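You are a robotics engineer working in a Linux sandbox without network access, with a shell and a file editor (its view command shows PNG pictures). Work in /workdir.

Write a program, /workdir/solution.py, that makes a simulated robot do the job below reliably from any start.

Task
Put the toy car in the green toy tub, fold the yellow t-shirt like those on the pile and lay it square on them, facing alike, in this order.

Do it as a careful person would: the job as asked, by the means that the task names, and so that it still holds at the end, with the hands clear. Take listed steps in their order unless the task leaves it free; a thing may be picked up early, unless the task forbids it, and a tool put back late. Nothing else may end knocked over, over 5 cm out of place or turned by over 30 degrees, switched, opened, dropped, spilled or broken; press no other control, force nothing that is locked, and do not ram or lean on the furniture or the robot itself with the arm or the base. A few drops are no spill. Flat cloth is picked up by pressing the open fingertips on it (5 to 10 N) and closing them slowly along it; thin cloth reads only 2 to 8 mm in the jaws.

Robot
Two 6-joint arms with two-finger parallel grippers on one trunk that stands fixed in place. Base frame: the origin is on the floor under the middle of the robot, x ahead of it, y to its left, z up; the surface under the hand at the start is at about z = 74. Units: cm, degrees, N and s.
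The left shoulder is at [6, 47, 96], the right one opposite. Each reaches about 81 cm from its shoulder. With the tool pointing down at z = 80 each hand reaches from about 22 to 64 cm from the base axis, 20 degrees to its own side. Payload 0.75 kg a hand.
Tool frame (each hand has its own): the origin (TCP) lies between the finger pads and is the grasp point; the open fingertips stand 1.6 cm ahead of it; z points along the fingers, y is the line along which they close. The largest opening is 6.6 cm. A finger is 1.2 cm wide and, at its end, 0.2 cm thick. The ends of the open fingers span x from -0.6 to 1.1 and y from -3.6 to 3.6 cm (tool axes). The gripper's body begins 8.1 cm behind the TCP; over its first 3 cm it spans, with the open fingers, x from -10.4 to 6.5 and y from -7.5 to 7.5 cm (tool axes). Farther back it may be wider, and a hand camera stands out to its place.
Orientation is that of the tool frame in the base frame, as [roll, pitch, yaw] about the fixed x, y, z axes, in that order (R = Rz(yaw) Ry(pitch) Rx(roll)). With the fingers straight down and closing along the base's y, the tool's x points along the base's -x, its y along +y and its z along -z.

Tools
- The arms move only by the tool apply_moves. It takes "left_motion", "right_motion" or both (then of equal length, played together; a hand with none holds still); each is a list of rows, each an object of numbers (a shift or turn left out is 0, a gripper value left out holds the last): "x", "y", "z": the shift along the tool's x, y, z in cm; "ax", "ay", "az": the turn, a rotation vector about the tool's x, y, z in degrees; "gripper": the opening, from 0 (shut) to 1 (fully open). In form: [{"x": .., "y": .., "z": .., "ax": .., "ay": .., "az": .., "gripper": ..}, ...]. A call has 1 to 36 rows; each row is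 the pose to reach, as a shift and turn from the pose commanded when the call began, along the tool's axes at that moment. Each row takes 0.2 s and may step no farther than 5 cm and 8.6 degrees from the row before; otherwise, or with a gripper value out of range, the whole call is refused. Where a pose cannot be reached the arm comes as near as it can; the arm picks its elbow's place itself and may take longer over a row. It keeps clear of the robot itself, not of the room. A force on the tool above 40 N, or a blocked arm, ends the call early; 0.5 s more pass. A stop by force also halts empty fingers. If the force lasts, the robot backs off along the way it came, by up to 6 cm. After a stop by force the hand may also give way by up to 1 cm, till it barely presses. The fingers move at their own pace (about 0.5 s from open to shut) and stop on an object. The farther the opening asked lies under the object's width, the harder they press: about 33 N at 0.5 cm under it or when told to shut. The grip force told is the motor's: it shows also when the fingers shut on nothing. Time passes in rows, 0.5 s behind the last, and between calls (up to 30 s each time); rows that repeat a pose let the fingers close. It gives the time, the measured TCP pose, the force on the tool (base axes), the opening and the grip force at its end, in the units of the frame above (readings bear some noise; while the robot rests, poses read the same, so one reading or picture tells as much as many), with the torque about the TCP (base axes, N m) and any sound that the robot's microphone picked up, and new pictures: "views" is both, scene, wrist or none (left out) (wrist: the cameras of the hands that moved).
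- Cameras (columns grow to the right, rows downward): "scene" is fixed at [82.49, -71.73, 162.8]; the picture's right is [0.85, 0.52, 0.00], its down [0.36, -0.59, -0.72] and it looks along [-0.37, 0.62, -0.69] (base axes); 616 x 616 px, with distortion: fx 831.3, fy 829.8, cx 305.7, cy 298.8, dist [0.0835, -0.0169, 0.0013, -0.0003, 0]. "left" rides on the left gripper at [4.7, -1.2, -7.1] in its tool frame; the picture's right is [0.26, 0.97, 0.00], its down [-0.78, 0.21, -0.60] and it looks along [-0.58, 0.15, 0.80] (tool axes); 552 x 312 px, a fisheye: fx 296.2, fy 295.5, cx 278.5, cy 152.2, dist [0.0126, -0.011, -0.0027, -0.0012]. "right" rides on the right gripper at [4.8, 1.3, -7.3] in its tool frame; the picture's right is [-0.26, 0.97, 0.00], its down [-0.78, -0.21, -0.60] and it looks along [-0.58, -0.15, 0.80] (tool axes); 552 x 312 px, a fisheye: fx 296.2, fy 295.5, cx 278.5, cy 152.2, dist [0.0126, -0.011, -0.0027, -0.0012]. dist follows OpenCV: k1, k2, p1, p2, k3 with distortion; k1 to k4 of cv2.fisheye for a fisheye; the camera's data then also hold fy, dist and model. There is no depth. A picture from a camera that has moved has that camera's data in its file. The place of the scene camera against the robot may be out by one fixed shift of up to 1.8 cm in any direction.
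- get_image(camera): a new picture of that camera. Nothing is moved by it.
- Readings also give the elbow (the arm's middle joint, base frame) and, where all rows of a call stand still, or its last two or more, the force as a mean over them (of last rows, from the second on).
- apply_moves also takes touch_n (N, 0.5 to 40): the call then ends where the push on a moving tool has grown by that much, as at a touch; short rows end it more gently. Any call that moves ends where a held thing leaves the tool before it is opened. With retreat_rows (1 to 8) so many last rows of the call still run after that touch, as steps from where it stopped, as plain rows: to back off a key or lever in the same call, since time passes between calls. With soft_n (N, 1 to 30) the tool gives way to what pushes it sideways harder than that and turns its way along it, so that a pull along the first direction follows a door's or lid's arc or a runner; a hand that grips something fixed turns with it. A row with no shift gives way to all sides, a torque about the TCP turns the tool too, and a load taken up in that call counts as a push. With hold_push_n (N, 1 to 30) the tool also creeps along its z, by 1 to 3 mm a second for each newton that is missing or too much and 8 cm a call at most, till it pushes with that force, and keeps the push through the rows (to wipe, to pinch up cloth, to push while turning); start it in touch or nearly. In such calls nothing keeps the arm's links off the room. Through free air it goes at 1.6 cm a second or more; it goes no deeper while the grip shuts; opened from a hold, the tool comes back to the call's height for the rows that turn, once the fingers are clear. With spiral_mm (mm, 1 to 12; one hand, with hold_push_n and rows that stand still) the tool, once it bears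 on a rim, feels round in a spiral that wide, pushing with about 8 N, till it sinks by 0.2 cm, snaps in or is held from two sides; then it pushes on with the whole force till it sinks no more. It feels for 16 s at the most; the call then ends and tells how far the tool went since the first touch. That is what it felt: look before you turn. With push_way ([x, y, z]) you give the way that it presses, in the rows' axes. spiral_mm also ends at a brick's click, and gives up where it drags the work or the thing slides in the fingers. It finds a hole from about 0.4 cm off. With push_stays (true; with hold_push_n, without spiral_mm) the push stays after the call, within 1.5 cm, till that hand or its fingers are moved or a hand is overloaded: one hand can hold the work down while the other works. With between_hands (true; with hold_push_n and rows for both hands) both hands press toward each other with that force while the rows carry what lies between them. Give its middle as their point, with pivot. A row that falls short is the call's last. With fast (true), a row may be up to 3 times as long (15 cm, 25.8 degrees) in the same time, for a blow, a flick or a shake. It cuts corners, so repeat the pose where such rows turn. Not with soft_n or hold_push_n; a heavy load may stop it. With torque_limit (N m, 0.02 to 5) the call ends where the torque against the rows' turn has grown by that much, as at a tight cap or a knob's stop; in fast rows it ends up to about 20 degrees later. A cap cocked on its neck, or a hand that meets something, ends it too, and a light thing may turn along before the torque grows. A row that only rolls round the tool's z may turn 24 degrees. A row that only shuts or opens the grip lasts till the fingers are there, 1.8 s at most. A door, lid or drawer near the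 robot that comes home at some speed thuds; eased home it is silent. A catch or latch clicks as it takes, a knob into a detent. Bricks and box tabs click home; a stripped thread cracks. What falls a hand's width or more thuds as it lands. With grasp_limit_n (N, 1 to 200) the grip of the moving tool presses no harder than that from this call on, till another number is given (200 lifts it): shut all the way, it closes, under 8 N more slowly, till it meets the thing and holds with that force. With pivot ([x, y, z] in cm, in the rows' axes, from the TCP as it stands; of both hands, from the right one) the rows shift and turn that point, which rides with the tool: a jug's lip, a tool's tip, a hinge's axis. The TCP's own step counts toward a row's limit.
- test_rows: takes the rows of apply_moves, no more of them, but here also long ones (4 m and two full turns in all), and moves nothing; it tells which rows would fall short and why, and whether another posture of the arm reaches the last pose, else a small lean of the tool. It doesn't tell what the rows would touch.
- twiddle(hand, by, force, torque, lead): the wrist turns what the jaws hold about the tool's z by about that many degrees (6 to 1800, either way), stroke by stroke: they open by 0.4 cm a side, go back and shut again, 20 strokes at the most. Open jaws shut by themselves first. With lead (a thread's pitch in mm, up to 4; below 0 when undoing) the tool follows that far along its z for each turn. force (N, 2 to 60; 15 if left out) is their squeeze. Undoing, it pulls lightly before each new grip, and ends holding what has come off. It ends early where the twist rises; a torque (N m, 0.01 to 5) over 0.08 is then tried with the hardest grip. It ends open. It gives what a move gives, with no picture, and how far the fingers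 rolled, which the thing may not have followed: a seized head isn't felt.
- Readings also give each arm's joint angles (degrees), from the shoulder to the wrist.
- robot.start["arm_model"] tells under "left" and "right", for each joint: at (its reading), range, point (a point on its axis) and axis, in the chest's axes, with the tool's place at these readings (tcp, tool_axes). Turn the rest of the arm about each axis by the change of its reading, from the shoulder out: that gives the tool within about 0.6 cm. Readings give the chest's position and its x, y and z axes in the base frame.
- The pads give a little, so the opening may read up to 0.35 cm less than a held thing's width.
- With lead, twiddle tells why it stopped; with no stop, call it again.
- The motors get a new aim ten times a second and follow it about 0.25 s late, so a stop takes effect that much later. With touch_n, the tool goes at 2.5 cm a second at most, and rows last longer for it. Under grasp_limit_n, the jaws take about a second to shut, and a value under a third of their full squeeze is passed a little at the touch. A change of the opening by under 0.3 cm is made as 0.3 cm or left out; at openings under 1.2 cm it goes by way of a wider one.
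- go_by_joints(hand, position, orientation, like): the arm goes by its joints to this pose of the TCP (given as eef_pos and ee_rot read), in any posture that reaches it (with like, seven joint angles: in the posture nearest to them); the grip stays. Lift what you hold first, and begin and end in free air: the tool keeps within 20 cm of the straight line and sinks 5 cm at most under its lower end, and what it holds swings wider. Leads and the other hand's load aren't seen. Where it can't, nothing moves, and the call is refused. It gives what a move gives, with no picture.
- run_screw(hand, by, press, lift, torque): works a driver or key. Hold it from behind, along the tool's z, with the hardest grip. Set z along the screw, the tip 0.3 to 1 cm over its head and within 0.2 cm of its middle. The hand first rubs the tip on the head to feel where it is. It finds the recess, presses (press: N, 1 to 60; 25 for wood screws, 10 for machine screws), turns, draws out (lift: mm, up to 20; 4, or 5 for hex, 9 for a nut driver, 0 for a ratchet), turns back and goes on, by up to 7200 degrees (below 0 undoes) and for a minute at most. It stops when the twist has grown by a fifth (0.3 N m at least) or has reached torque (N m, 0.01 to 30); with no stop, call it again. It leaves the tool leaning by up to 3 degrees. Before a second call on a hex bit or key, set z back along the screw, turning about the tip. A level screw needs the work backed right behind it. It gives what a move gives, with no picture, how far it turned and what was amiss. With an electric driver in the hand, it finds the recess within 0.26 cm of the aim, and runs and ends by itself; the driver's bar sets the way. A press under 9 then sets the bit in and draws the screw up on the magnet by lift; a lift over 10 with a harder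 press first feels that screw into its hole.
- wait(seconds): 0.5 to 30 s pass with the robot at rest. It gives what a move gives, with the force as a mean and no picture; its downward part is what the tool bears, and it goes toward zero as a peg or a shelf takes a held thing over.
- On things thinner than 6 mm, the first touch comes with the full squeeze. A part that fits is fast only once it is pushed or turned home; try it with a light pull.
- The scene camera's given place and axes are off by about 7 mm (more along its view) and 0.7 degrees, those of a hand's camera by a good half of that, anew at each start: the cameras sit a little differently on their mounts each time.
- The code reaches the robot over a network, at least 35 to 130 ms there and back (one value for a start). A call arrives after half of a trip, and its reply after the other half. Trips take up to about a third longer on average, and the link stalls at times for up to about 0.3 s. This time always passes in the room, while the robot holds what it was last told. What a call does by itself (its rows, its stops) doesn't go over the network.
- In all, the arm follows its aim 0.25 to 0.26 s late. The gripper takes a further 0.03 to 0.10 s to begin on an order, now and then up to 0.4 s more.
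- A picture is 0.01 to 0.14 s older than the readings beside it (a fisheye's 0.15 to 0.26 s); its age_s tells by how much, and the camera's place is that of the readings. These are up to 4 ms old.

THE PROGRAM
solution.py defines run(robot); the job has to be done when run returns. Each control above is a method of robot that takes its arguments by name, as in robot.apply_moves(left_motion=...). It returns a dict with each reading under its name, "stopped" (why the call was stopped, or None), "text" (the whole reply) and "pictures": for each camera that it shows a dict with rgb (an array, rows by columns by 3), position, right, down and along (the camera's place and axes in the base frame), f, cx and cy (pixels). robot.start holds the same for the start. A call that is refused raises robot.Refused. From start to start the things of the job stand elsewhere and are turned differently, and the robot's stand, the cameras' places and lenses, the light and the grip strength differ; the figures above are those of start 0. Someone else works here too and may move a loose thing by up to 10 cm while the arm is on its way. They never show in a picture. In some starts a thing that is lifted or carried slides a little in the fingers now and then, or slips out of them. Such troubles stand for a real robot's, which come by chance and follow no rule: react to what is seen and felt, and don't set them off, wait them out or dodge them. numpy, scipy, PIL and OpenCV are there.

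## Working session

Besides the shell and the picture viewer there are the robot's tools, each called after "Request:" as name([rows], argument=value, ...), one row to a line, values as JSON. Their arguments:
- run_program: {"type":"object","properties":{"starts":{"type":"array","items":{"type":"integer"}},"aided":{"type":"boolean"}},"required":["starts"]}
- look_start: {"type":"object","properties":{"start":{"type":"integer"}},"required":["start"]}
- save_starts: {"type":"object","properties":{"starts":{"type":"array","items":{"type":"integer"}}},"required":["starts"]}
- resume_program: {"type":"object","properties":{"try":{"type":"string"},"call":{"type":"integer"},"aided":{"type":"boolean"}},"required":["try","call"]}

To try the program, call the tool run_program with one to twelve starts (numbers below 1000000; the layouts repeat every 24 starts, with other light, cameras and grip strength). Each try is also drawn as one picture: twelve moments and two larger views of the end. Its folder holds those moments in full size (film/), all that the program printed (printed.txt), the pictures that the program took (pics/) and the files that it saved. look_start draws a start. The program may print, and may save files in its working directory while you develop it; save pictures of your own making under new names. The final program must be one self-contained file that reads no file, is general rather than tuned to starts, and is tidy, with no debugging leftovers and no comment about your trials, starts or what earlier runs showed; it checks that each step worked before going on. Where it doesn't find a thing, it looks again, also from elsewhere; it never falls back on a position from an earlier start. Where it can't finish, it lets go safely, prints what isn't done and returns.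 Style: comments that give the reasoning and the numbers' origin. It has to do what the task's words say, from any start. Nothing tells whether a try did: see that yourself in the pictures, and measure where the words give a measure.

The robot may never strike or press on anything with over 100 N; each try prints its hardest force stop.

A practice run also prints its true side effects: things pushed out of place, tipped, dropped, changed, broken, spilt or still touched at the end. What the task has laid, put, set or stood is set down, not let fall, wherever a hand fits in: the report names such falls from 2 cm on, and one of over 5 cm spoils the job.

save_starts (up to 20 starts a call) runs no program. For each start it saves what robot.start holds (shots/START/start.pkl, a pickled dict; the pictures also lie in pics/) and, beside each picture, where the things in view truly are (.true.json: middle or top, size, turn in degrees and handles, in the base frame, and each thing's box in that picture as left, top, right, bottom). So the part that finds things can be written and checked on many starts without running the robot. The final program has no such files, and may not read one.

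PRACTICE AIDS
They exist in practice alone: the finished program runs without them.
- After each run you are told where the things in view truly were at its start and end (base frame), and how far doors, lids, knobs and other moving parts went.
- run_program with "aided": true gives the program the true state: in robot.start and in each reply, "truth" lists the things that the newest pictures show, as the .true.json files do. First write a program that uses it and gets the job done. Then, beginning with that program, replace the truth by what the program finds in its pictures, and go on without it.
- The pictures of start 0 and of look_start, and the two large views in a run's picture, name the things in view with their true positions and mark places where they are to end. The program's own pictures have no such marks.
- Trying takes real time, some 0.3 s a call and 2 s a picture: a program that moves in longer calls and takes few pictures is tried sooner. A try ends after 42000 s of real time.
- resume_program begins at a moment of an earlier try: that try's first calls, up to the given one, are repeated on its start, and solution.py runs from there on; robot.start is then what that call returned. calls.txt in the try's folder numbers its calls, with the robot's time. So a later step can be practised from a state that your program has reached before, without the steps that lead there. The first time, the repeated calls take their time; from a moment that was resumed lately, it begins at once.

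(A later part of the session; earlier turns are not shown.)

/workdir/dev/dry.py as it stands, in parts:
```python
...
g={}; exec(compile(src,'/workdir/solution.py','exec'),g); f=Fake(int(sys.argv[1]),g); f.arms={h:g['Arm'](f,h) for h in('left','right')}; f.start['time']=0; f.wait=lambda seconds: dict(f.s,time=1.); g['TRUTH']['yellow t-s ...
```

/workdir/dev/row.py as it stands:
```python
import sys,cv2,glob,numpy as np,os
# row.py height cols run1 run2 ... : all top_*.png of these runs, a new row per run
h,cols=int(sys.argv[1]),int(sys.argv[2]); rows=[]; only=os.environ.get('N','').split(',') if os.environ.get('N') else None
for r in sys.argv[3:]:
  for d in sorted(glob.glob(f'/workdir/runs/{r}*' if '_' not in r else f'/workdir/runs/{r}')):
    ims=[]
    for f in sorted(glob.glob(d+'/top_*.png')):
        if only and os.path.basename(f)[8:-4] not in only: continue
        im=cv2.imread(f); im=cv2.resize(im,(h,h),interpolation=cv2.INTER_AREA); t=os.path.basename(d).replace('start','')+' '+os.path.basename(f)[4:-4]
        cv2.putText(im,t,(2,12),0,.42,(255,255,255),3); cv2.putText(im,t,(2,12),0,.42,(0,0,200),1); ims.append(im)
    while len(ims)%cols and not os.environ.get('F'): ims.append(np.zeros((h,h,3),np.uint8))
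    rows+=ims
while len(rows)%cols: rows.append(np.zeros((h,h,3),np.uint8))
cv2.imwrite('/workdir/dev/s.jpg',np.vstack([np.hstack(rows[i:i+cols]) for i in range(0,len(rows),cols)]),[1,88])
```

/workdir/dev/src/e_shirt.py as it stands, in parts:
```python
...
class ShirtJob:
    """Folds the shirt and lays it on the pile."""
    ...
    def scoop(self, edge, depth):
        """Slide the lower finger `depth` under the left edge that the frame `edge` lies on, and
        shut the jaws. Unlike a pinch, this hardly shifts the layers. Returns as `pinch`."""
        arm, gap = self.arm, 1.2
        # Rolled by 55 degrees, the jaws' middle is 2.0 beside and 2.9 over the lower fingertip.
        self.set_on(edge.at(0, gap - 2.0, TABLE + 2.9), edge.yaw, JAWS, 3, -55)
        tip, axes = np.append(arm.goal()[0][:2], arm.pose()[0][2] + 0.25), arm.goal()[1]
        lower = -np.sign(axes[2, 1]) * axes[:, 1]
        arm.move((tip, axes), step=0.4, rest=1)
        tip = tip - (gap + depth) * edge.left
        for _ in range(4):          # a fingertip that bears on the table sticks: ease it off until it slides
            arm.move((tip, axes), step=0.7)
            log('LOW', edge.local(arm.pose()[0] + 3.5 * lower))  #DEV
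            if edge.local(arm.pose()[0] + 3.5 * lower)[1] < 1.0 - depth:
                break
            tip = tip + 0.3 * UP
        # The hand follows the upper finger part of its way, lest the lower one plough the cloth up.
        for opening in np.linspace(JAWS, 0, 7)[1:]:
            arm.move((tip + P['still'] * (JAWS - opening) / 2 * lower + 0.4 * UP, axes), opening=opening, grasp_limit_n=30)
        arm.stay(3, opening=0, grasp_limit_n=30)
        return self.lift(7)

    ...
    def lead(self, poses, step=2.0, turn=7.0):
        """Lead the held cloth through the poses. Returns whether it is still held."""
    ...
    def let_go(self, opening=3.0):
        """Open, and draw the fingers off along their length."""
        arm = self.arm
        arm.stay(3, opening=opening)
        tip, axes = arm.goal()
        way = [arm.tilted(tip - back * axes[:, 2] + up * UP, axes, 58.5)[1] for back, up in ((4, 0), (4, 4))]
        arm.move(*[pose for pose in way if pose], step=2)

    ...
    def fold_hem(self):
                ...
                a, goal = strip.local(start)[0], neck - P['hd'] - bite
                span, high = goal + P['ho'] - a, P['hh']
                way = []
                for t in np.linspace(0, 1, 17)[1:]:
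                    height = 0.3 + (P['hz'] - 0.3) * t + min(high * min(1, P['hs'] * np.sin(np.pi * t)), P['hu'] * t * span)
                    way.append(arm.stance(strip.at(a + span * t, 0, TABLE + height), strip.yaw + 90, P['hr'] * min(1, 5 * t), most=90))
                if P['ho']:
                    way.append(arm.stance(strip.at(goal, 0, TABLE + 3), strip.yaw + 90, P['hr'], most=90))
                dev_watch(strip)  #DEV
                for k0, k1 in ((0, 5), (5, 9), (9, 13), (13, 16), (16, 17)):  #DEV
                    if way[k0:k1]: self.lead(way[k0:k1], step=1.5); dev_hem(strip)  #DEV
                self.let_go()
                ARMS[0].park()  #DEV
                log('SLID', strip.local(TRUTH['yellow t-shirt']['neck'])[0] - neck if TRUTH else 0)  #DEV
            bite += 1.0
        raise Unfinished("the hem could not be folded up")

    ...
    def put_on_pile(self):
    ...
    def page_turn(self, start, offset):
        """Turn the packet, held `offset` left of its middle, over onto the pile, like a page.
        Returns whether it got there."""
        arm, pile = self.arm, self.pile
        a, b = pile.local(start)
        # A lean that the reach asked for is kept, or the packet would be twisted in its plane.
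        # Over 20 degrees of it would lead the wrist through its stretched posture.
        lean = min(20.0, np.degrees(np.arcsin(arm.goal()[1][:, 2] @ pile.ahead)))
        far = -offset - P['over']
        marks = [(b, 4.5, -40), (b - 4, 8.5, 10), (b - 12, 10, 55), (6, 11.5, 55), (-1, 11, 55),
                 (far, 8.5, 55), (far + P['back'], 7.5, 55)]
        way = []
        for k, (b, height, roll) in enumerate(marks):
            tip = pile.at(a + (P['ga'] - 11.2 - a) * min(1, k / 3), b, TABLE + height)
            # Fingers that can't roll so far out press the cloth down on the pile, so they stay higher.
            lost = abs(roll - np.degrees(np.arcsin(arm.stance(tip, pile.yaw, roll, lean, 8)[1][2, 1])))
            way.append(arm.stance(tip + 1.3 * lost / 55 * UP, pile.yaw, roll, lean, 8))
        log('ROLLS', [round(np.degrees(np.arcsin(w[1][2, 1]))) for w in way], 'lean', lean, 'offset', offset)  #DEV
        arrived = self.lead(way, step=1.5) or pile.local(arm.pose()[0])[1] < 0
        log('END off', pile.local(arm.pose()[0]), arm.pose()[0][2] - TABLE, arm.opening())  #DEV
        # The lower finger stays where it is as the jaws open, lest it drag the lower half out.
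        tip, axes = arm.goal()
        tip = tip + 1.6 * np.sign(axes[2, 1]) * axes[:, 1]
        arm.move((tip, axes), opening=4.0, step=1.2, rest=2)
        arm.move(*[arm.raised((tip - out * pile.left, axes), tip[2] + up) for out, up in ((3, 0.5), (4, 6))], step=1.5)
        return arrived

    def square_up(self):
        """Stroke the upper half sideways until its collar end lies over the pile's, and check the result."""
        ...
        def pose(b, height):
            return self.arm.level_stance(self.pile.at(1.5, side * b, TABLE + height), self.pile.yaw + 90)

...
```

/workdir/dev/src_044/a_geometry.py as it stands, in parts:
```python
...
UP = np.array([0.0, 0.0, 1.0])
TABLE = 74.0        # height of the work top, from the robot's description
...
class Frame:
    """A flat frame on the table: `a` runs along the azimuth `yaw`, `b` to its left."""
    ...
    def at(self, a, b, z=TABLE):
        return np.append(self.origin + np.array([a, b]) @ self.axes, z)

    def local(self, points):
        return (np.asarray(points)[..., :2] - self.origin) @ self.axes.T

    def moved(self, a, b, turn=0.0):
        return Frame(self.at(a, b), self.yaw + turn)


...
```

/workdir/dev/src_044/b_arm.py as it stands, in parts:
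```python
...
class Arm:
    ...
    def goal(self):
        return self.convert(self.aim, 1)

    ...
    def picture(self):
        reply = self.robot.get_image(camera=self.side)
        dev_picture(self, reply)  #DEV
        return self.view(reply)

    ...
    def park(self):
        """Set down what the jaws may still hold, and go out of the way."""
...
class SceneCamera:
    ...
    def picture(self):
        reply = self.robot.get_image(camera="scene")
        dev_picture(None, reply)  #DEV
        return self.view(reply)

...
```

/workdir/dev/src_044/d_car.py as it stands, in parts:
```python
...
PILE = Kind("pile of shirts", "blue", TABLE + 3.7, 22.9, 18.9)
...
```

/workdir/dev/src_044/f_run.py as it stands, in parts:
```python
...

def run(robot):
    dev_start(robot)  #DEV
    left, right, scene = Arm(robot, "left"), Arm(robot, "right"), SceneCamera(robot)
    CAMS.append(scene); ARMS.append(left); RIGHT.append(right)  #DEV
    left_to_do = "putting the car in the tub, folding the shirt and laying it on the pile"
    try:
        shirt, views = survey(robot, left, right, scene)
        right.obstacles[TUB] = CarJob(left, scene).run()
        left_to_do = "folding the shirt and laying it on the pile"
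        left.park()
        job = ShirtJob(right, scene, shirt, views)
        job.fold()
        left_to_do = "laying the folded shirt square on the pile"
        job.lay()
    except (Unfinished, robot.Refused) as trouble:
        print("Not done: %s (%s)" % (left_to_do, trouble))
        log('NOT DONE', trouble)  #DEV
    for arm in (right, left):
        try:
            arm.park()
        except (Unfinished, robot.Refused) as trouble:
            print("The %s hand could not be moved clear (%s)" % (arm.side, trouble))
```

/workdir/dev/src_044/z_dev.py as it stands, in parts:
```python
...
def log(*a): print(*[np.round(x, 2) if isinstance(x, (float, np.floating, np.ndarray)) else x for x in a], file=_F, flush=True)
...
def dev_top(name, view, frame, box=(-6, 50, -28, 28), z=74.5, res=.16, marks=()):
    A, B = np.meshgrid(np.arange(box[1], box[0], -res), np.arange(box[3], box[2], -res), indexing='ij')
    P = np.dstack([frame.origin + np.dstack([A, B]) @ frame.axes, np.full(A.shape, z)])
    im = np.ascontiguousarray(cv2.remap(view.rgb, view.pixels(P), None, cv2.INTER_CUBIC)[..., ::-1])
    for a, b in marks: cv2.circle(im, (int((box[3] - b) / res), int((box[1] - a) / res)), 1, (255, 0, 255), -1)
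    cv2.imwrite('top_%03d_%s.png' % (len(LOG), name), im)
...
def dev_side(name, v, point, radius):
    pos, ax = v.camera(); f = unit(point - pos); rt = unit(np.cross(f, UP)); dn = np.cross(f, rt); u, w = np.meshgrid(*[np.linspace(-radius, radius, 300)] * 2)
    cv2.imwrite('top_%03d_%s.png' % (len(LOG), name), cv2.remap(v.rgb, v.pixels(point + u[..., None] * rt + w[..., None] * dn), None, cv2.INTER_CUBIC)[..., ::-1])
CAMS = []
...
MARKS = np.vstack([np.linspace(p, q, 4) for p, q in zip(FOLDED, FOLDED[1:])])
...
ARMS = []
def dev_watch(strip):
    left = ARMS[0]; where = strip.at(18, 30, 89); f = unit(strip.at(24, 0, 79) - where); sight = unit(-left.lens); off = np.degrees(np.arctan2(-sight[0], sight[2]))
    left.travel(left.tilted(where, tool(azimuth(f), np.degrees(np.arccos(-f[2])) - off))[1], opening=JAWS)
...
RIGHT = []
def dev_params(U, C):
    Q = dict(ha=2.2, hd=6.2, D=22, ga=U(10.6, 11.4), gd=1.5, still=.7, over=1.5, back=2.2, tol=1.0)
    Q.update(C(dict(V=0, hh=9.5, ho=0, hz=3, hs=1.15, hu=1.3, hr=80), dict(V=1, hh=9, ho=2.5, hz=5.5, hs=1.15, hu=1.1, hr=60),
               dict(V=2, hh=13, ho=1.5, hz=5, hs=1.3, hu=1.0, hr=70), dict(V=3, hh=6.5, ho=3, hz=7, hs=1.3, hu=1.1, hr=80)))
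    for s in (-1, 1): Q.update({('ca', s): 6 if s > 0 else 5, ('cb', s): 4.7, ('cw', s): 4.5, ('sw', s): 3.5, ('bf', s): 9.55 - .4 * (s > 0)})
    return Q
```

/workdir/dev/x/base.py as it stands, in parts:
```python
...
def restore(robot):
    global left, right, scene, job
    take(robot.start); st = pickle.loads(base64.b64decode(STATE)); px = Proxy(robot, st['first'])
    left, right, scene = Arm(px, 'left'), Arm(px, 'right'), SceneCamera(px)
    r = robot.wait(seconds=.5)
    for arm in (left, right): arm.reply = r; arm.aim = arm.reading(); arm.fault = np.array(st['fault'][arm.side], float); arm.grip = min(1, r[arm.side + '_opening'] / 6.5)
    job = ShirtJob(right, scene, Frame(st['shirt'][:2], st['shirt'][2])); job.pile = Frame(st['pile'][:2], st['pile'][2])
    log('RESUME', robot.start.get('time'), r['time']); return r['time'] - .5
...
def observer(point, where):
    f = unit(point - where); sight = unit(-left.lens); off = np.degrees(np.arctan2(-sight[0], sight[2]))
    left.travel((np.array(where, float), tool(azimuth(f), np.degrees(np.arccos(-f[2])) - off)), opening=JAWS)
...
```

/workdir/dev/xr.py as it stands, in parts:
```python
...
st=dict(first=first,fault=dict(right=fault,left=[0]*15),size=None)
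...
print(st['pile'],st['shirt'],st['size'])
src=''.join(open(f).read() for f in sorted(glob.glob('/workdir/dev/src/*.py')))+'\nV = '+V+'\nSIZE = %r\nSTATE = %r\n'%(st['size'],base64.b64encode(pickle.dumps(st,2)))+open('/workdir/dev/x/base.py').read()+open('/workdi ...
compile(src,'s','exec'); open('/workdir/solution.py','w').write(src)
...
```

```bash
cd /workdir && cat > dev/rot.py <<'E'
import glob,re,ast,sys,numpy as np
rows=[]
for run in sys.argv[1:]:
  for d in glob.glob(f'/workdir/runs/{run}_start*'):
    L=open(d+'/log.txt').read().split('\n'); g=lambda k:[l[len(k):].strip() for l in L if l.startswith(k)]
    n=lambda s:[float(x) for x in re.findall(r'-?\d+\.?\d*',s)]
    if not g('RESULT'): continue
    P=ast.literal_eval(g('PARAMS')[0]); pile=n(g('PILE')[-1]); r=n(g('RESULT')[0]); e=n(g('END off')[-1]); ln=n(g('LINE')[-1]); ro=n(g('ROLLS')[-1]) if g('ROLLS') else []
    pk=[n(x) for x in g('PACKET')]; k=len(g('RESULT')); last=pk[-k-1]
    rows.append((pile[2],'%s_%-3s L%-2d pile %5.1f %5.1f %5.1f | ga %.1f D %d line %5.1f %5.1f %5.1f pk %.1f %.1f| end %5.1f %5.1f | res %5.1f %5.1f rot %5.1f size %.1f %.1f| nsc %d rolls %s'%(run,d.split('start')[-1],int(d.split('start')[-1])%24,*pile[:3],P['ga'],P['D'],*ln[:3],*last[3:5],*e[:2],*r[:5],len(g('LINE')),ro[5:8])))
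for r in sorted(rows): print(r[1])
E
python3 dev/rot.py 039 043 044
```

```text
043_36  L12 pile  39.8 -51.3 -20.5 | ga 12.4 D 24 line  -0.1  -0.1   1.5 pk 23.4 18.4| end   0.9  -6.0 | res  -0.5  -0.4 rot  13.0 size 22.6 18.5| nsc 3 rolls [55.0, 55.0, 6.17]
044_60  L12 pile  39.8 -51.4 -20.3 | ga 10.9 D 22 line  -0.3  -0.1   1.0 pk 22.0 17.0| end  -0.3  -5.3 | res  -1.3   0.5 rot   5.5 size 20.9 17.6| nsc 2 rolls [55.0, 55.0, 20.0]
044_71  L23 pile  42.3 -67.9 -20.1 | ga 11.2 D 22 line  -0.1  -0.3  -0.0 pk 22.4 18.1| end  -0.1  -5.6 | res   0.3   0.2 rot   2.0 size 22.2 18.2| nsc 3 rolls [55.0, 55.0, -0.23]
039_12  L12 pile  40.0 -51.3 -19.7 | ga 12.4 D 23 line  -0.6  -0.3   1.0 pk 23.6 18.3| end   0.8  -6.1 | res  -0.5   0.3 rot   7.5 size 21.4 19.1| nsc 2 rolls [55.0, 55.0]
043_47  L23 pile  42.6 -67.8 -19.5 | ga 11.4 D 24 line  -0.6  -0.4   1.5 pk 23.1 17.9| end  -0.2  -5.8 | res   0.4  -1.2 rot   1.5 size 21.9 17.8| nsc 3 rolls [55.0, 55.0, 5.99]
043_24  L0  pile  47.0 -66.5 -18.3 | ga 11.3 D 24 line  -0.4  -0.6   1.5 pk 23.8 18.0| end  -0.5  -6.7 | res  -0.6  -1.1 rot   9.0 size 22.6 19.8| nsc 2 rolls [55.0, 55.0, 7.15]
044_48  L0  pile  46.9 -66.3 -18.1 | ga 11.0 D 22 line  -0.4  -0.2   2.0 pk 22.0 17.3| end   0.2  -5.9 | res   0.1  -0.1 rot   8.5 size 21.3 17.6| nsc 2 rolls [55.0, 55.0, 9.77]
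039_0   L0  pile  47.0 -66.7 -18.1 | ga 12.7 D 25 line  -0.6  -0.4   1.0 pk 22.9 17.5| end   1.6  -5.6 | res   0.4  -0.0 rot   7.0 size 21.4 19.3| nsc 2 rolls [55.0, 55.0]
044_50  L2  pile  36.5 -68.0  -5.8 | ga 11.3 D 22 line  -0.3   0.2   1.5 pk 22.4 17.7| end  -0.3  -5.5 | res  -0.5  -0.1 rot   1.5 size 20.8 18.0| nsc 2 rolls [55.0, 55.0, 1.34]
043_26  L2  pile  36.6 -68.0  -5.6 | ga 11.6 D 24 line  -0.4  -0.2   1.0 pk 23.7 17.4| end   0.3  -6.2 | res   0.1  -0.6 rot   1.0 size 21.8 18.6| nsc 2 rolls [55.0, 55.0, 6.3]
039_2   L2  pile  36.4 -68.0  -5.5 | ga 12.5 D 23 line  -0.5  -0.1   1.0 pk 23.7 17.9| end   1.6  -5.5 | res   0.6  -0.0 rot  -1.5 size 21.6 18.6| nsc 2 rolls [55.0, 55.0]
043_40  L16 pile  41.2 -63.7  -4.7 | ga 12.6 D 24 line  -0.8  -0.2   1.0 pk 23.8 16.7| end   1.4  -6.1 | res   0.9  -1.0 rot   0.0 size 22.0 19.0| nsc 2 rolls [55.0, 55.0, 6.54]
039_7   L7  pile  55.9 -59.2   1.2 | ga 11.8 D 25 line  -0.6  -0.3  -0.0 pk 22.0 18.4| end   0.8  -4.9 | res   0.3   0.1 rot   2.0 size 21.1 19.4| nsc 2 rolls [25.0, 36.0]
043_31  L7  pile  57.1 -56.2   4.7 | ga 12.7 D 24 line  -0.4  -0.2  -0.0 pk 23.4 18.0| end   1.2  -6.5 | res  -0.2  -1.4 rot   4.0 size 22.1 18.9| nsc 3 rolls [13.0, 20.0, 7.11]
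044_55  L7  pile  57.0 -56.2   4.7 | ga 11.0 D 22 line  -0.5  -0.1  -0.5 pk 22.9 18.2| end  -0.1  -5.7 | res  -0.4   0.2 rot   2.5 size 20.8 18.8| nsc 3 rolls [41.0, 47.0, 9.64]
039_17  L17 pile  52.2 -63.6   7.4 | ga 11.7 D 23 line  -0.5  -0.3  -1.5 pk 23.3 17.4| end   0.6  -5.7 | res   0.1  -0.4 rot  -2.0 size 21.9 19.1| nsc 2 rolls [24.0, 30.0]
039_6   L6  pile  51.5 -71.7   7.8 | ga 12.4 D 25 line  -0.7  -0.2  -0.5 pk 22.9 18.7| end   1.2  -6.0 | res   0.5  -0.9 rot  -2.0 size 21.2 19.9| nsc 2 rolls [6.0, 11.0]
044_54  L6  pile  51.9 -71.8   8.1 | ga 10.8 D 22 line  -0.5   0.1  -0.0 pk 22.4 18.2| end  -0.6  -4.6 | res  -0.4  -0.9 rot  -0.5 size 21.4 19.9| nsc 3 rolls [11.0, 18.0, 0.1]
043_25  L1  pile  51.2 -59.9   8.9 | ga 11.8 D 24 line  -0.5   0.0  -0.5 pk 23.0 17.8| end   0.7  -6.4 | res   0.1  -0.9 rot  -1.5 size 21.8 19.1| nsc 2 rolls [29.0, 34.0, 6.86]
039_1   L1  pile  51.2 -60.0   9.0 | ga 11.3 D 25 line  -0.7  -0.1  -0.5 pk 22.8 17.9| end   0.1  -4.5 | res  -0.7   0.1 rot   2.5 size 21.1 20.3| nsc 2 rolls [35.0, 45.0]
044_62  L14 pile  50.1 -62.1  13.3 | ga 11.2 D 22 line  -0.3  -0.1   0.5 pk 21.8 18.8| end  -0.1  -5.7 | res  -0.3  -0.3 rot  -2.5 size 20.7 20.1| nsc 3 rolls [24.0, 33.0, 0.33]
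043_38  L14 pile  50.2 -62.2  13.4 | ga 12.4 D 24 line  -0.4   0.3   4.0 pk 24.2 18.3| end   1.2  -6.0 | res   0.9   0.5 rot  -4.0 size 21.7 19.1| nsc 4 rolls [22.0, 28.0, 6.71]
039_22  L22 pile  49.2 -69.8  13.8 | ga 11.8 D 25 line  -0.5  -0.1   2.0 pk 22.7 17.5| end   0.8  -5.2 | res   0.6  -1.1 rot   2.0 size 21.0 18.9| nsc 3 rolls [14.0, 18.0]
044_66  L18 pile  42.1 -60.2  14.0 | ga 10.6 D 22 line  -0.3  -0.3  -2.0 pk 20.5 17.6| end  -0.7  -4.6 | res  -0.4   0.5 rot  -6.0 size 20.2 19.2| nsc 4 rolls [55.0, 55.0, -1.77]
043_37  L13 pile  40.5 -63.7  15.4 | ga 11.9 D 24 line  -0.5   0.2  -0.5 pk 23.4 17.8| end   0.3  -5.6 | res   0.0  -1.2 rot  -9.5 size 21.9 21.3| nsc 3 rolls [49.0, 55.0, 5.75]
044_61  L13 pile  41.0 -63.5  15.4 | ga 11.0 D 22 line  -0.6   0.0  -0.0 pk 22.1 18.0| end  -0.0  -5.0 | res  -0.4  -0.8 rot   1.5 size 21.0 20.1| nsc 3 rolls [52.0, 55.0, -0.04]
043_29  L5  pile  50.6 -63.4  18.5 | ga 12.6 D 24 line  -0.3  -0.1  -2.5 pk 23.7 18.9| end   1.1  -6.7 | res   0.2  -1.0 rot  -3.0 size 21.9 20.1| nsc 2 rolls [16.0, 22.0, 7.06]
044_53  L5  pile  50.5 -63.1  18.7 | ga 10.8 D 22 line  -0.5   0.6   1.5 pk 21.6 18.2| end  -0.7  -4.6 | res  -0.5   0.2 rot  -4.5 size 20.2 20.9| nsc 3 rolls [27.0, 34.0, 1.28]
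039_5   L5  pile  50.8 -63.5  18.7 | ga 12.5 D 23 line  -0.2  -0.1   0.5 pk 21.9 18.2| end   1.4  -4.4 | res   1.1  -0.8 rot  -7.0 size 21.7 19.2| nsc 3 rolls [22.0, 29.0]
044_51  L3  pile  44.9 -65.9  18.9 | ga 11.3 D 22 line  -0.6   0.1  -0.0 pk 23.1 17.8| end   0.3  -5.1 | res   0.1  -0.0 rot  -2.0 size 21.8 20.7| nsc 2 rolls [34.0, 43.0, 1.05]
039_3   L3  pile  45.2 -66.0  19.0 | ga 12.1 D 23 line  -0.4  -0.1  -0.5 pk 23.0 17.9| end   1.3  -5.2 | res   0.2  -0.9 rot  -1.5 size 22.2 19.7| nsc 2 rolls [34.0, 41.0]
043_45  L21 pile  41.5 -54.7  19.8 | ga 12.7 D 24 line  -0.3  -0.1  -0.0 pk 23.2 18.5| end   1.3  -6.0 | res   0.7   0.3 rot  -2.0 size 21.8 19.6| nsc 2 rolls [55.0, 55.0, 6.73]
039_11  L11 pile  47.6 -73.6  27.7 | ga 11.7 D 23 line  -0.6  -0.0  -2.0 pk 22.4 17.8| end   0.9  -4.3 | res   0.1   0.5 rot  -1.0 size 20.9 18.6| nsc 2 rolls [4.0, 9.0]
043_35  L11 pile  47.8 -73.6  27.9 | ga 12.2 D 24 line   0.1   0.2  -1.0 pk 23.9 17.7| end   1.5  -4.6 | res   1.0  -1.1 rot  -5.5 size 20.9 18.9| nsc 4 rolls [0.0, 7.0, 5.26]
```

```bash
cd /workdir && sed -n '/^LINE/,$p' runs/044_start48/log.txt | tail -45 | cut -c1-200; sed -n '128,136p' runs/044_start48/calls.txt | cut -c1-150; cat dev/dry.py
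```

```text
LINE [-1.6  21.85] 25.18
125 set_on<slide r 221.5 [ 54.5 -24.9  79.6] err [ 0.2 -0.1  0.5] F [0.8, 1.5, 3.4] op 6.61 0.0  
126 set_on<slide r 222.7 [ 54.5 -24.9  75.9] err [ 0.2 -0.1  0.5] F [-0.8, 1.5, 2.1] op 6.61 0.0  
127 set_on<slide r 225.2 [ 54.4 -24.8  75.9] err [ 0.4 -0.2 -0.7] F [-1.7, -0.1, 9.2] op 6.61 0.1  
128 slide<line_up r 230.0 [ 49.4 -44.3  74.4] err [1.1 0.8 0.6] F [6.5, 4.4, 8.1] op 6.57 0.0  
short [-0.64 -1.09 -0.88]
129 slide<line_up r 231.3 [ 48.7 -45.4  74.2] err [1.2 0.7 0.8] F [7.5, 3.2, 9.1] op 6.57 0.1  
130 slide<line_up r 232.8 [ 49.9 -44.5  81.1] err [-0.3 -0.5 -1. ] F [0.1, -0.7, -4.8] op 6.61 0.1  
131 look<measure_packet r 235.6 [ 46.1 -38.3 107.2] err [-0.2 -0.9 -0.2] F [-12.0, -2.1, -5.4] op 6.61 0.1  
PACKET [ 53.13 -45.42] -16.1 size 22.04 17.32
  TRUTH yellow t-shirt {'centre': [52.2, -45.6, 75.3], 'corners': [[41.1, -50.3, 76.0], [59.8, -56.2, 74.5], [64.0, -39.8, 75.4], [46.3, -34.8, 76.3]], 'top_z': 78.4, 'own_corners': [[61.5, -48.8, 74.
  TRUTH local neck [ 9.86 -0.36] own [[9.0, -0.9], [10.7, 0.6], [1.8, -6.5], [3.2, 2.4]]
LINE [-0.36 -0.17] 2.0
133 set_on<scoop r 238.7 [ 55.1 -38.5  80.4] err [ 0.  -0.7  0.1] F [-14.0, -7.4, 4.0] op 6.61 0.0  
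134 set_on<scoop r 239.8 [ 55.1 -38.5  76.7] err [ 0.1 -0.7  0.2] F [-11.6, -6.2, 3.9] op 6.61 0.0  
135 set_on<scoop r 242.3 [ 54.9 -37.7  76.7] err [ 0.2 -0.7 -0.6] F [1.6, 1.2, 6.2] op 6.5 0.1  
136 scoop<put_on_pile r 243.7 [ 55.  -37.8  76.3] err [ 0.2 -0.7 -0.2] F [5.0, 1.6, -2.0] op 6.57 0.1  
137 scoop<put_on_pile r 245.1 [ 54.1 -40.4  76.3] err [-0.1  0.8 -0.2] F [12.9, 10.5, -3.1] op 6.57 0.1  
LOW [-0.54 -0.08]
138 scoop<put_on_pile r 245.8 [ 54.1 -40.4  76.6] err [-0.2  0.2 -0.5] F [14.2, 8.8, -5.5] op 6.61 0.0  
LOW [-0.51 -0.77]
139 scoop<put_on_pile r 247.0 [ 54.2 -40.2  76.7] err [-0.3 -0.4 -0.4] F [-5.7, -2.2, -1.9] op 5.51 0.0  
140 scoop<put_on_pile r 248.3 [ 54.2 -40.   76.4] err [ 0.  -0.4  0.4] F [-7.4, -3.6, 2.7] op 4.41 0.0  
141 scoop<put_on_pile r 249.5 [ 54.3 -39.7  76.1] err [ 0.2 -0.6  0.5] F [-13.0, -6.1, 4.9] op 3.31 0.0  
142 scoop<put_on_pile r 250.3 [ 54.4 -39.5  75.7] err [ 0.2 -0.7  0.5] F [-15.0, -6.2, 4.3] op 2.2 0.1  
143 scoop<put_on_pile r 251.5 [ 54.4 -39.3  75.4] err [ 0.2 -0.8  0.5] F [-10.0, -6.1, 3.4] op 1.41 0.3  
144 scoop<put_on_pile r 252.3 [ 54.5 -39.1  75.1] err [ 0.2 -0.9  0.6] F [-14.5, -8.3, 5.4] op 0.65 19.4  
145 scoop<put_on_pile r 253.4 [ 54.5 -39.1  75.1] err [ 0.2 -0.8  0.5] F [-13.6, -6.6, 4.8] op 0.65 19.6  
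146 lift<scoop r 254.4 [ 54.5 -39.2  77.1] err [-0.1 -0.9 -1. ] F [10.0, 4.4, -6.8] op 0.65 19.8  
PINCH 0.65 19.8
ROLLS [-40, 10, 55, 55, 55, 55, 55] lean 9.77 offset 6.35
147 lead<page_turn r 262.2 [ 45.6 -74.1  82.6] err [ 0.3 -0.5 -0.1] F [1.6, -5.1, 0.5] op 0.49 33.0  
148 lead<page_turn r 263.0 [ 45.9 -73.   82.1] err [ 0.3 -0.4 -0.6] F [6.4, -8.1, -2.7] op 0.49 33.6  
END off [ 0.22 -5.92] 6.89 0.49
149 page_turn<put_on_pile r 264.3 [ 46.3 -72.1  83.4] err [ 0.1 -0.3 -1. ] F [7.0, -10.3, -5.9] op 4.03 0.1  
150 page_turn<put_on_pile r 266.3 [ 45.  -75.8  89.5] err [ 0.4  0.2 -1.3] F [0.4, -0.2, -5.8] op 4.03 0.1  
151 look<measure_packet r 269.2 [ 39.7 -59.5 111.3] err [ 0.5 -1.  -0.6] F [1.3, -1.8, -4.0] op 6.61 0.0  
PACKET [ 46.96 -66.46] -9.6 size 21.28 17.65
  TRUTH yellow t-shirt {'centre': [46.4, -66.3, 79.8], 'corners': [[35.9, -73.4, 80.0], [53.4, -76.2, 78.4], [58.0, -59.8, 79.3], [38.6, -57.2, 80.2]], 'top_z': 82.6, 'own_corners': [[56.4, -66.7, 79.
  TRUTH local neck [10.04  0.24] own [[9.3, 1.3], [9.3, -1.7], [2.4, 5.7], [3.6, -2.8]]
RESULT [ 0.13 -0.08] 8.5 size 21.28 17.65 corners [[-1.9, 1.4], [0.7, -1.9], [1.0, -1.8], [-1.7, 1.2]] LR 9.51 8.24
  TRUTH folded blue t-shirt {'centre': [47.9, -66.8, 77.1], 'size': [18.9, 22.9, 2.1], 'yaw': -109.0, 'tilt': 0}
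154 look<square_up r 272.9 [ 48.5 -48.6  86.3] err [-0.2 -0.8  0.9] F [-6.0, -1.7, 2.4] op 6.61 0.0  
156 park<run r 276.9 [ 32.1 -37.4  98.1] err [ 0.2 -0.8  0.2] F [7.4, 1.7, 1.5] op 6.61 0.0  
157 park<run l 277.9 [31.9 37.4 97.7] err [-0.2  0.2  0.1] F [0.3, -0.6, 0.6] op 6.61 0.1  
128 230.0 s apply_moves
129 231.3 s apply_moves
130 232.8 s apply_moves
131 235.6 s apply_moves
132 235.7 s get_image
133 238.7 s apply_moves
134 239.8 s apply_moves
135 242.3 s apply_moves
136 243.7 s apply_moves
import sys; sys.path.insert(0,'/workdir/dev'); import os; os.makedirs('/tmp/fk',exist_ok=True); os.chdir('/tmp/fk')
from fake import *
src=open('/workdir/solution.py').read()
g={}; exec(compile(src,'/workdir/solution.py','exec'),g); f=Fake(int(sys.argv[1]),g); f.arms={h:g['Arm'](f,h) for h in('left','right')}; f.start['time']=0; f.wait=lambda seconds: dict(f.s,time=1.); g['TRUTH']['yellow t-shirt']=dict(top_z=0,centre=[0,0,0],neck=[0,0,0],own_corners=[[0,0,0]],corners=[[0,0,0]]); g['run'](f); print('dry',round(f.t))
```

```bash
cd /workdir && ls runs/044_start48/pics | tail -12; ls runs/044_start48/film; python3 - <<'E'
import cv2,glob,numpy as np
ims=[cv2.imread(sorted(glob.glob(f'/workdir/runs/044_start{s}/pics/*scene.png'))[-1]) for s in (48,60)]
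cv2.imwrite('/workdir/dev/s.jpg',np.hstack(ims),[1,80])
E
```

```text
148_right.json
148_right.png
150_right.json
150_right.png
159_right.json
159_right.png
182_right.json
182_right.png
183_right.json
183_right.png
185_right.json
185_right.png
00_0s.png
01_19s.png
02_38s.png
03_53s.png
04_69s.png
05_89s.png
06_115s.png
07_139s.png
08_166s.png
09_200s.png
10_239s.png
11_278s.png
```

View /workdir/dev/s.jpg

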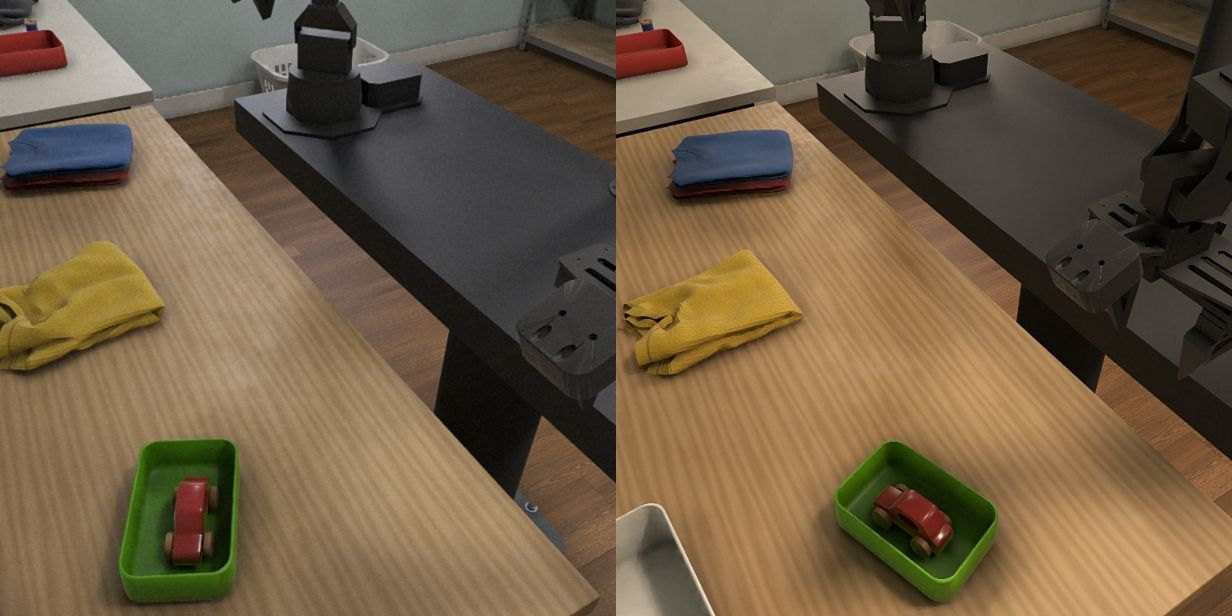

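```bash
cd /workdir && python3 - <<'E'
import re
p='dev/src/e_shirt.py'; s=open(p).read()
# real hem lead, V2
old=s[s.index("                dev_watch(strip)  #DEV"):s.index("                log('SLID'")]
s=s.replace(old,"                self.lead(way, step=1.5)\n                self.let_go()\n")
s=s.replace("""arm.pose()[0][2] + 0.25), arm.goal()[1]""","""arm.pose()[0][2] + P['s0']), arm.goal()[1]""")
s=s.replace("for _ in range(4):          # a fingertip that bears","for _ in range(7):          # a fingertip that bears")
s=s.replace("* lower + 0.4 * UP, axes)","* lower + P['s1'] * UP, axes)")
s=s.replace("""        arrived = self.lead(way, step=1.5) or pile.local(arm.pose()[0])[1] < 0
""","""        for k0, k1 in P.get('watch', ()): dev_turn(pile); self.lead(way[k0:k1], step=1.5); way = way[-1:] if k1 == 99 else way  #DEV
        arrived = self.lead(way, step=1.5) or pile.local(arm.pose()[0])[1] < 0
""")
open(p,'w').write(s)
p='dev/src/z_dev.py'; s=open(p).read()
s=s[:s.index("def dev_params")]+'''def dev_turn(pile):
    arm = RIGHT[0]; t, ax = arm.pose(); g = arm.goal()[1]
    log('AT', pile.local(t), t[2] - TABLE, 'a-axis in tool', ax.T @ pile.ahead, 'asked', g.T @ pile.ahead)
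    v = ARMS[0].picture(); dev_top('obs', v, pile.moved(0, 10), (-24, 24, -24, 24), TABLE + 2, .16, MARKS - [0, 10]); dev_side('side', v, pile.at(0, 10, 78), 22)
def dev_params(U, C):
    Q = dict(ha=2.2, hd=7.6, D=24, ga=11.3, gd=1.5, still=.7, over=1.5, back=2.2, tol=1.0, hh=13, ho=1.5, hz=5, hs=1.3, hu=1.0, hr=70, s0=-.3, s1=0.1)
    for s in (-1, 1): Q.update({('ca', s): 6 if s > 0 else 5, ('cb', s): 4.7, ('cw', s): 4.5, ('sw', s): 3.5, ('bf', s): 9.55 - .4 * (s > 0)})
    return Q
'''
open(p,'w').write(s)
p='dev/x/base.py'; s=open(p).read()
s=s.replace("job = ShirtJob(right, scene, Frame(st['shirt'][:2], st['shirt'][2])); job.pile = Frame(st['pile'][:2], st['pile'][2])","job = ShirtJob(right, scene, Frame(st['shirt'][:2], st['shirt'][2]), []); job.pile = Frame(st['pile'][:2], st['pile'][2]); right.obstacles[PILE] = job.pile\n    CAMS.append(scene); ARMS.append(left); RIGHT.append(right); P.update(dev_params(lambda a, b: (a + b) / 2, lambda *v: v[0])); P.update(V); log('VARIANT', V)")
open(p,'w').write(s)
open('dev/x/k3.py','w').write('''
def run(robot):
    restore(robot); pile = job.pile
    if P.get('watch'): observer(pile.at(0, 12, 77), np.array(P.get('from', [36, -12, 112.])))
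    job.put_on_pile(); left.park(); P['tol'] = 9; job.square_up()
''')
E
python3 dev/xr.py 044 48 131 k3 "dict(D=22,ga=11,watch=[(0,1),(1,2),(2,3),(3,4),(4,5),(5,6),(6,99)])"; cat /tmp/fk/log.txt | grep -vE "^[0-9]" | cut -c1-150 | head -20
```

```text
  !! reach left 0 [5, 6, 7, 8, 9, 10, 11, 12, 13] [ 35.  -0. 106.] [ 60.  -3. 100. -22.]
  !! reach left 85 [0, 1, 2] [ 36.  -8. 111.] [ 65.  -4. 100.   5.]
dry 96
[46.86, -66.34, -18.1] [53.13, -45.42, -16.1] [22.04, 17.32]
VARIANT {'D': 22, 'ga': 11, 'watch': [(0, 1), (1, 2), (2, 3), (3, 4), (4, 5), (5, 6), (6, 99)]}
RESUME 0 1.0
PACKET [ 59.38 -29.25] -24.6 size 31.62 49.5
  TRUTH yellow t-shirt {'top_z': 0, 'centre': [0, 0, 0], 'neck': [0, 0, 0], 'own_corners': [[0, 0, 0]], 'corners': [[0, 0, 0]]}
  TRUTH local neck [-66.16   1.88] own [[-66.2, 1.9]]
LINE [-4.24 17.14] -6.5
short [ 0.06 -0.03 -1.79]
PACKET [ 56.91 -50.61] -32.6 size 38.07 53.56
  TRUTH yellow t-shirt {'top_z': 0, 'centre': [0, 0, 0], 'neck': [0, 0, 0], 'own_corners': [[0, 0, 0]], 'corners': [[0, 0, 0]]}
  TRUTH local neck [-75.22  11.98] own [[-75.2, 12.0]]
LINE [-3.16 -3.93] -14.5
short [ 0.06 -0.04 -2.2 ]
PACKET [ 59.56 -52.  ] -33.6 size 37.37 50.16
  TRUTH yellow t-shirt {'top_z': 0, 'centre': [0, 0, 0], 'neck': [0, 0, 0], 'own_corners': [[0, 0, 0]], 'corners': [[0, 0, 0]]}
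  TRUTH local neck [-78.39  10.35] own [[-78.4, 10.4]]
LINE [ 0.13 -4.42] -15.5
short [ 0.06 -0.03 -2.19]
PACKET [ 53.2  -46.65] -55.6 size 37.41 42.74
  TRUTH yellow t-shirt {'top_z': 0, 'centre': [0, 0, 0], 'neck': [0, 0, 0], 'own_corners': [[0, 0, 0]], 'corners': [[0, 0, 0]]}
  TRUTH local neck [-68.54 -17.54] own [[-68.5, -17.5]]/workdir/solution.py:1123: RuntimeWarning: Mean of empty slice
  left, right = (np.nanmean(side_profile(edge, pile, side, np.array([3.0, 6.5]))) for side in (1, -1))
```

```bash
cd /workdir && python3 dev/xr.py 044 48 131 k3 "{'D':22,'ga':11,'from':[33,-7,106.],'watch':[(0,1),(1,2),(2,3),(3,4),(4,5),(5,6),(6,99)]}" 2>&1 | grep -v Warn | head
```

```text
  left, right = (np.nanmean(side_profile(edge, pile, side, np.array([3.0, 6.5]))) for side in (1, -1))
dry 95
[46.86, -66.34, -18.1] [53.13, -45.42, -16.1] [22.04, 17.32]
```

Request:
resume_program(try="044_start48", call=131, aided=true)

```text
start 48: the program ran to its end; ended at 287 s after 42 calls; force stops 0; side effects: none; picture: runs/045_start48/film.png
truly, at the start (base frame, cm): toy car middle [36.4, 4.7, 76.2], turned 9.0 degrees; toy tub top [56.8, 14.3, 74.4], turned -116.0 degrees; yellow t-shirt middle [53.1, -23.9, 74.2], its own corners (two of the hem, then the upper outer ends) [[32.2, -43.3, 74.2], [28.1, -10.2, 74.2], [61.4, 2.5, 74.3], [67.6, -47.6, 74.3]], the middle of its top edge [73.2, -21.5, 74.2], 100% lying open; green toy tub middle [56.8, 14.3, 76.2], turned -116.0 degrees
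truly, at the end (base frame, cm): toy car middle [56.3, 14.8, 76.6], turned 62.0 degrees; toy tub top [56.8, 14.3, 74.4], turned -116.0 degrees; yellow t-shirt middle [46.1, -66.5, 79.8], its own corners (two of the hem, then the upper outer ends) [[56.6, -67.8, 79.1], [54.9, -69.9, 78.3], [50.5, -61.9, 79.8], [49.5, -70.3, 81.1]], the middle of its top edge [56.3, -68.8, 79.4], 24% lying open; folded blue t-shirt middle [47.7, -67.6, 77.1], turned -105.0 degrees; folded red t-shirt middle [48.8, -66.6, 75.0], turned -111.0 degrees; green toy tub middle [56.8, 14.3, 76.2], turned -116.0 degrees
```

```bash
cd /workdir; grep -hE "^(VAR|LOW|AT|PINCH|END|RES|LINE|ROLLS)" runs/045_start48/log.txt | cut -c1-170; N=obs,side,end python3 dev/row.py 250 6 045
```

```text
VARIANT {'D': 22, 'ga': 11, 'from': [33, -7, 106.0], 'watch': [(0, 1), (1, 2), (2, 3), (3, 4), (4, 5), (5, 6), (6, 99)]}
RESUME 235.6 236.7
LINE [-0.36 -0.24] 2.0
LOW [-0.38  0.26]
LOW [-0.4  0.1]
LOW [-0.13 -0.89]
PINCH 0.68 20.6
ROLLS [-40, 10, 55, 55, 55, 55, 55] lean 9.74 offset 6.18
AT [-0.76 27.86] 2.53 a-axis in tool [-0.99 -0.03  0.15] asked [-0.99 -0.03  0.17]
AT [-0.69 28.21] 3.82 a-axis in tool [-0.99 -0.02  0.16] asked [-0.99 -0.    0.17]
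AT [-0.48 24.35] 7.88 a-axis in tool [-0.99  0.    0.14] asked [-0.99 -0.    0.17]
AT [-0.28 16.68] 10.23 a-axis in tool [-0.99  0.    0.16] asked [-0.99 -0.    0.17]
AT [-0.1   7.02] 11.78 a-axis in tool [-0.99  0.    0.16] asked [-0.99  0.    0.17]
AT [0.11 0.15] 11.22 a-axis in tool [-0.99  0.01  0.16] asked [-0.99  0.    0.17]
AT [ 0.04 -6.54] 8.57 a-axis in tool [-0.99  0.01  0.16] asked [-0.99  0.    0.17]
END off [-0.11 -4.93] 7.04 0.68
RESULT [-0.13 -0.61] 4.0 size 20.99 18.28 corners [[-1.0, 1.5], [0.2, -1.2], [-0.0, -0.0], [-1.3, 0.2]] LR 8.87 9.31
```

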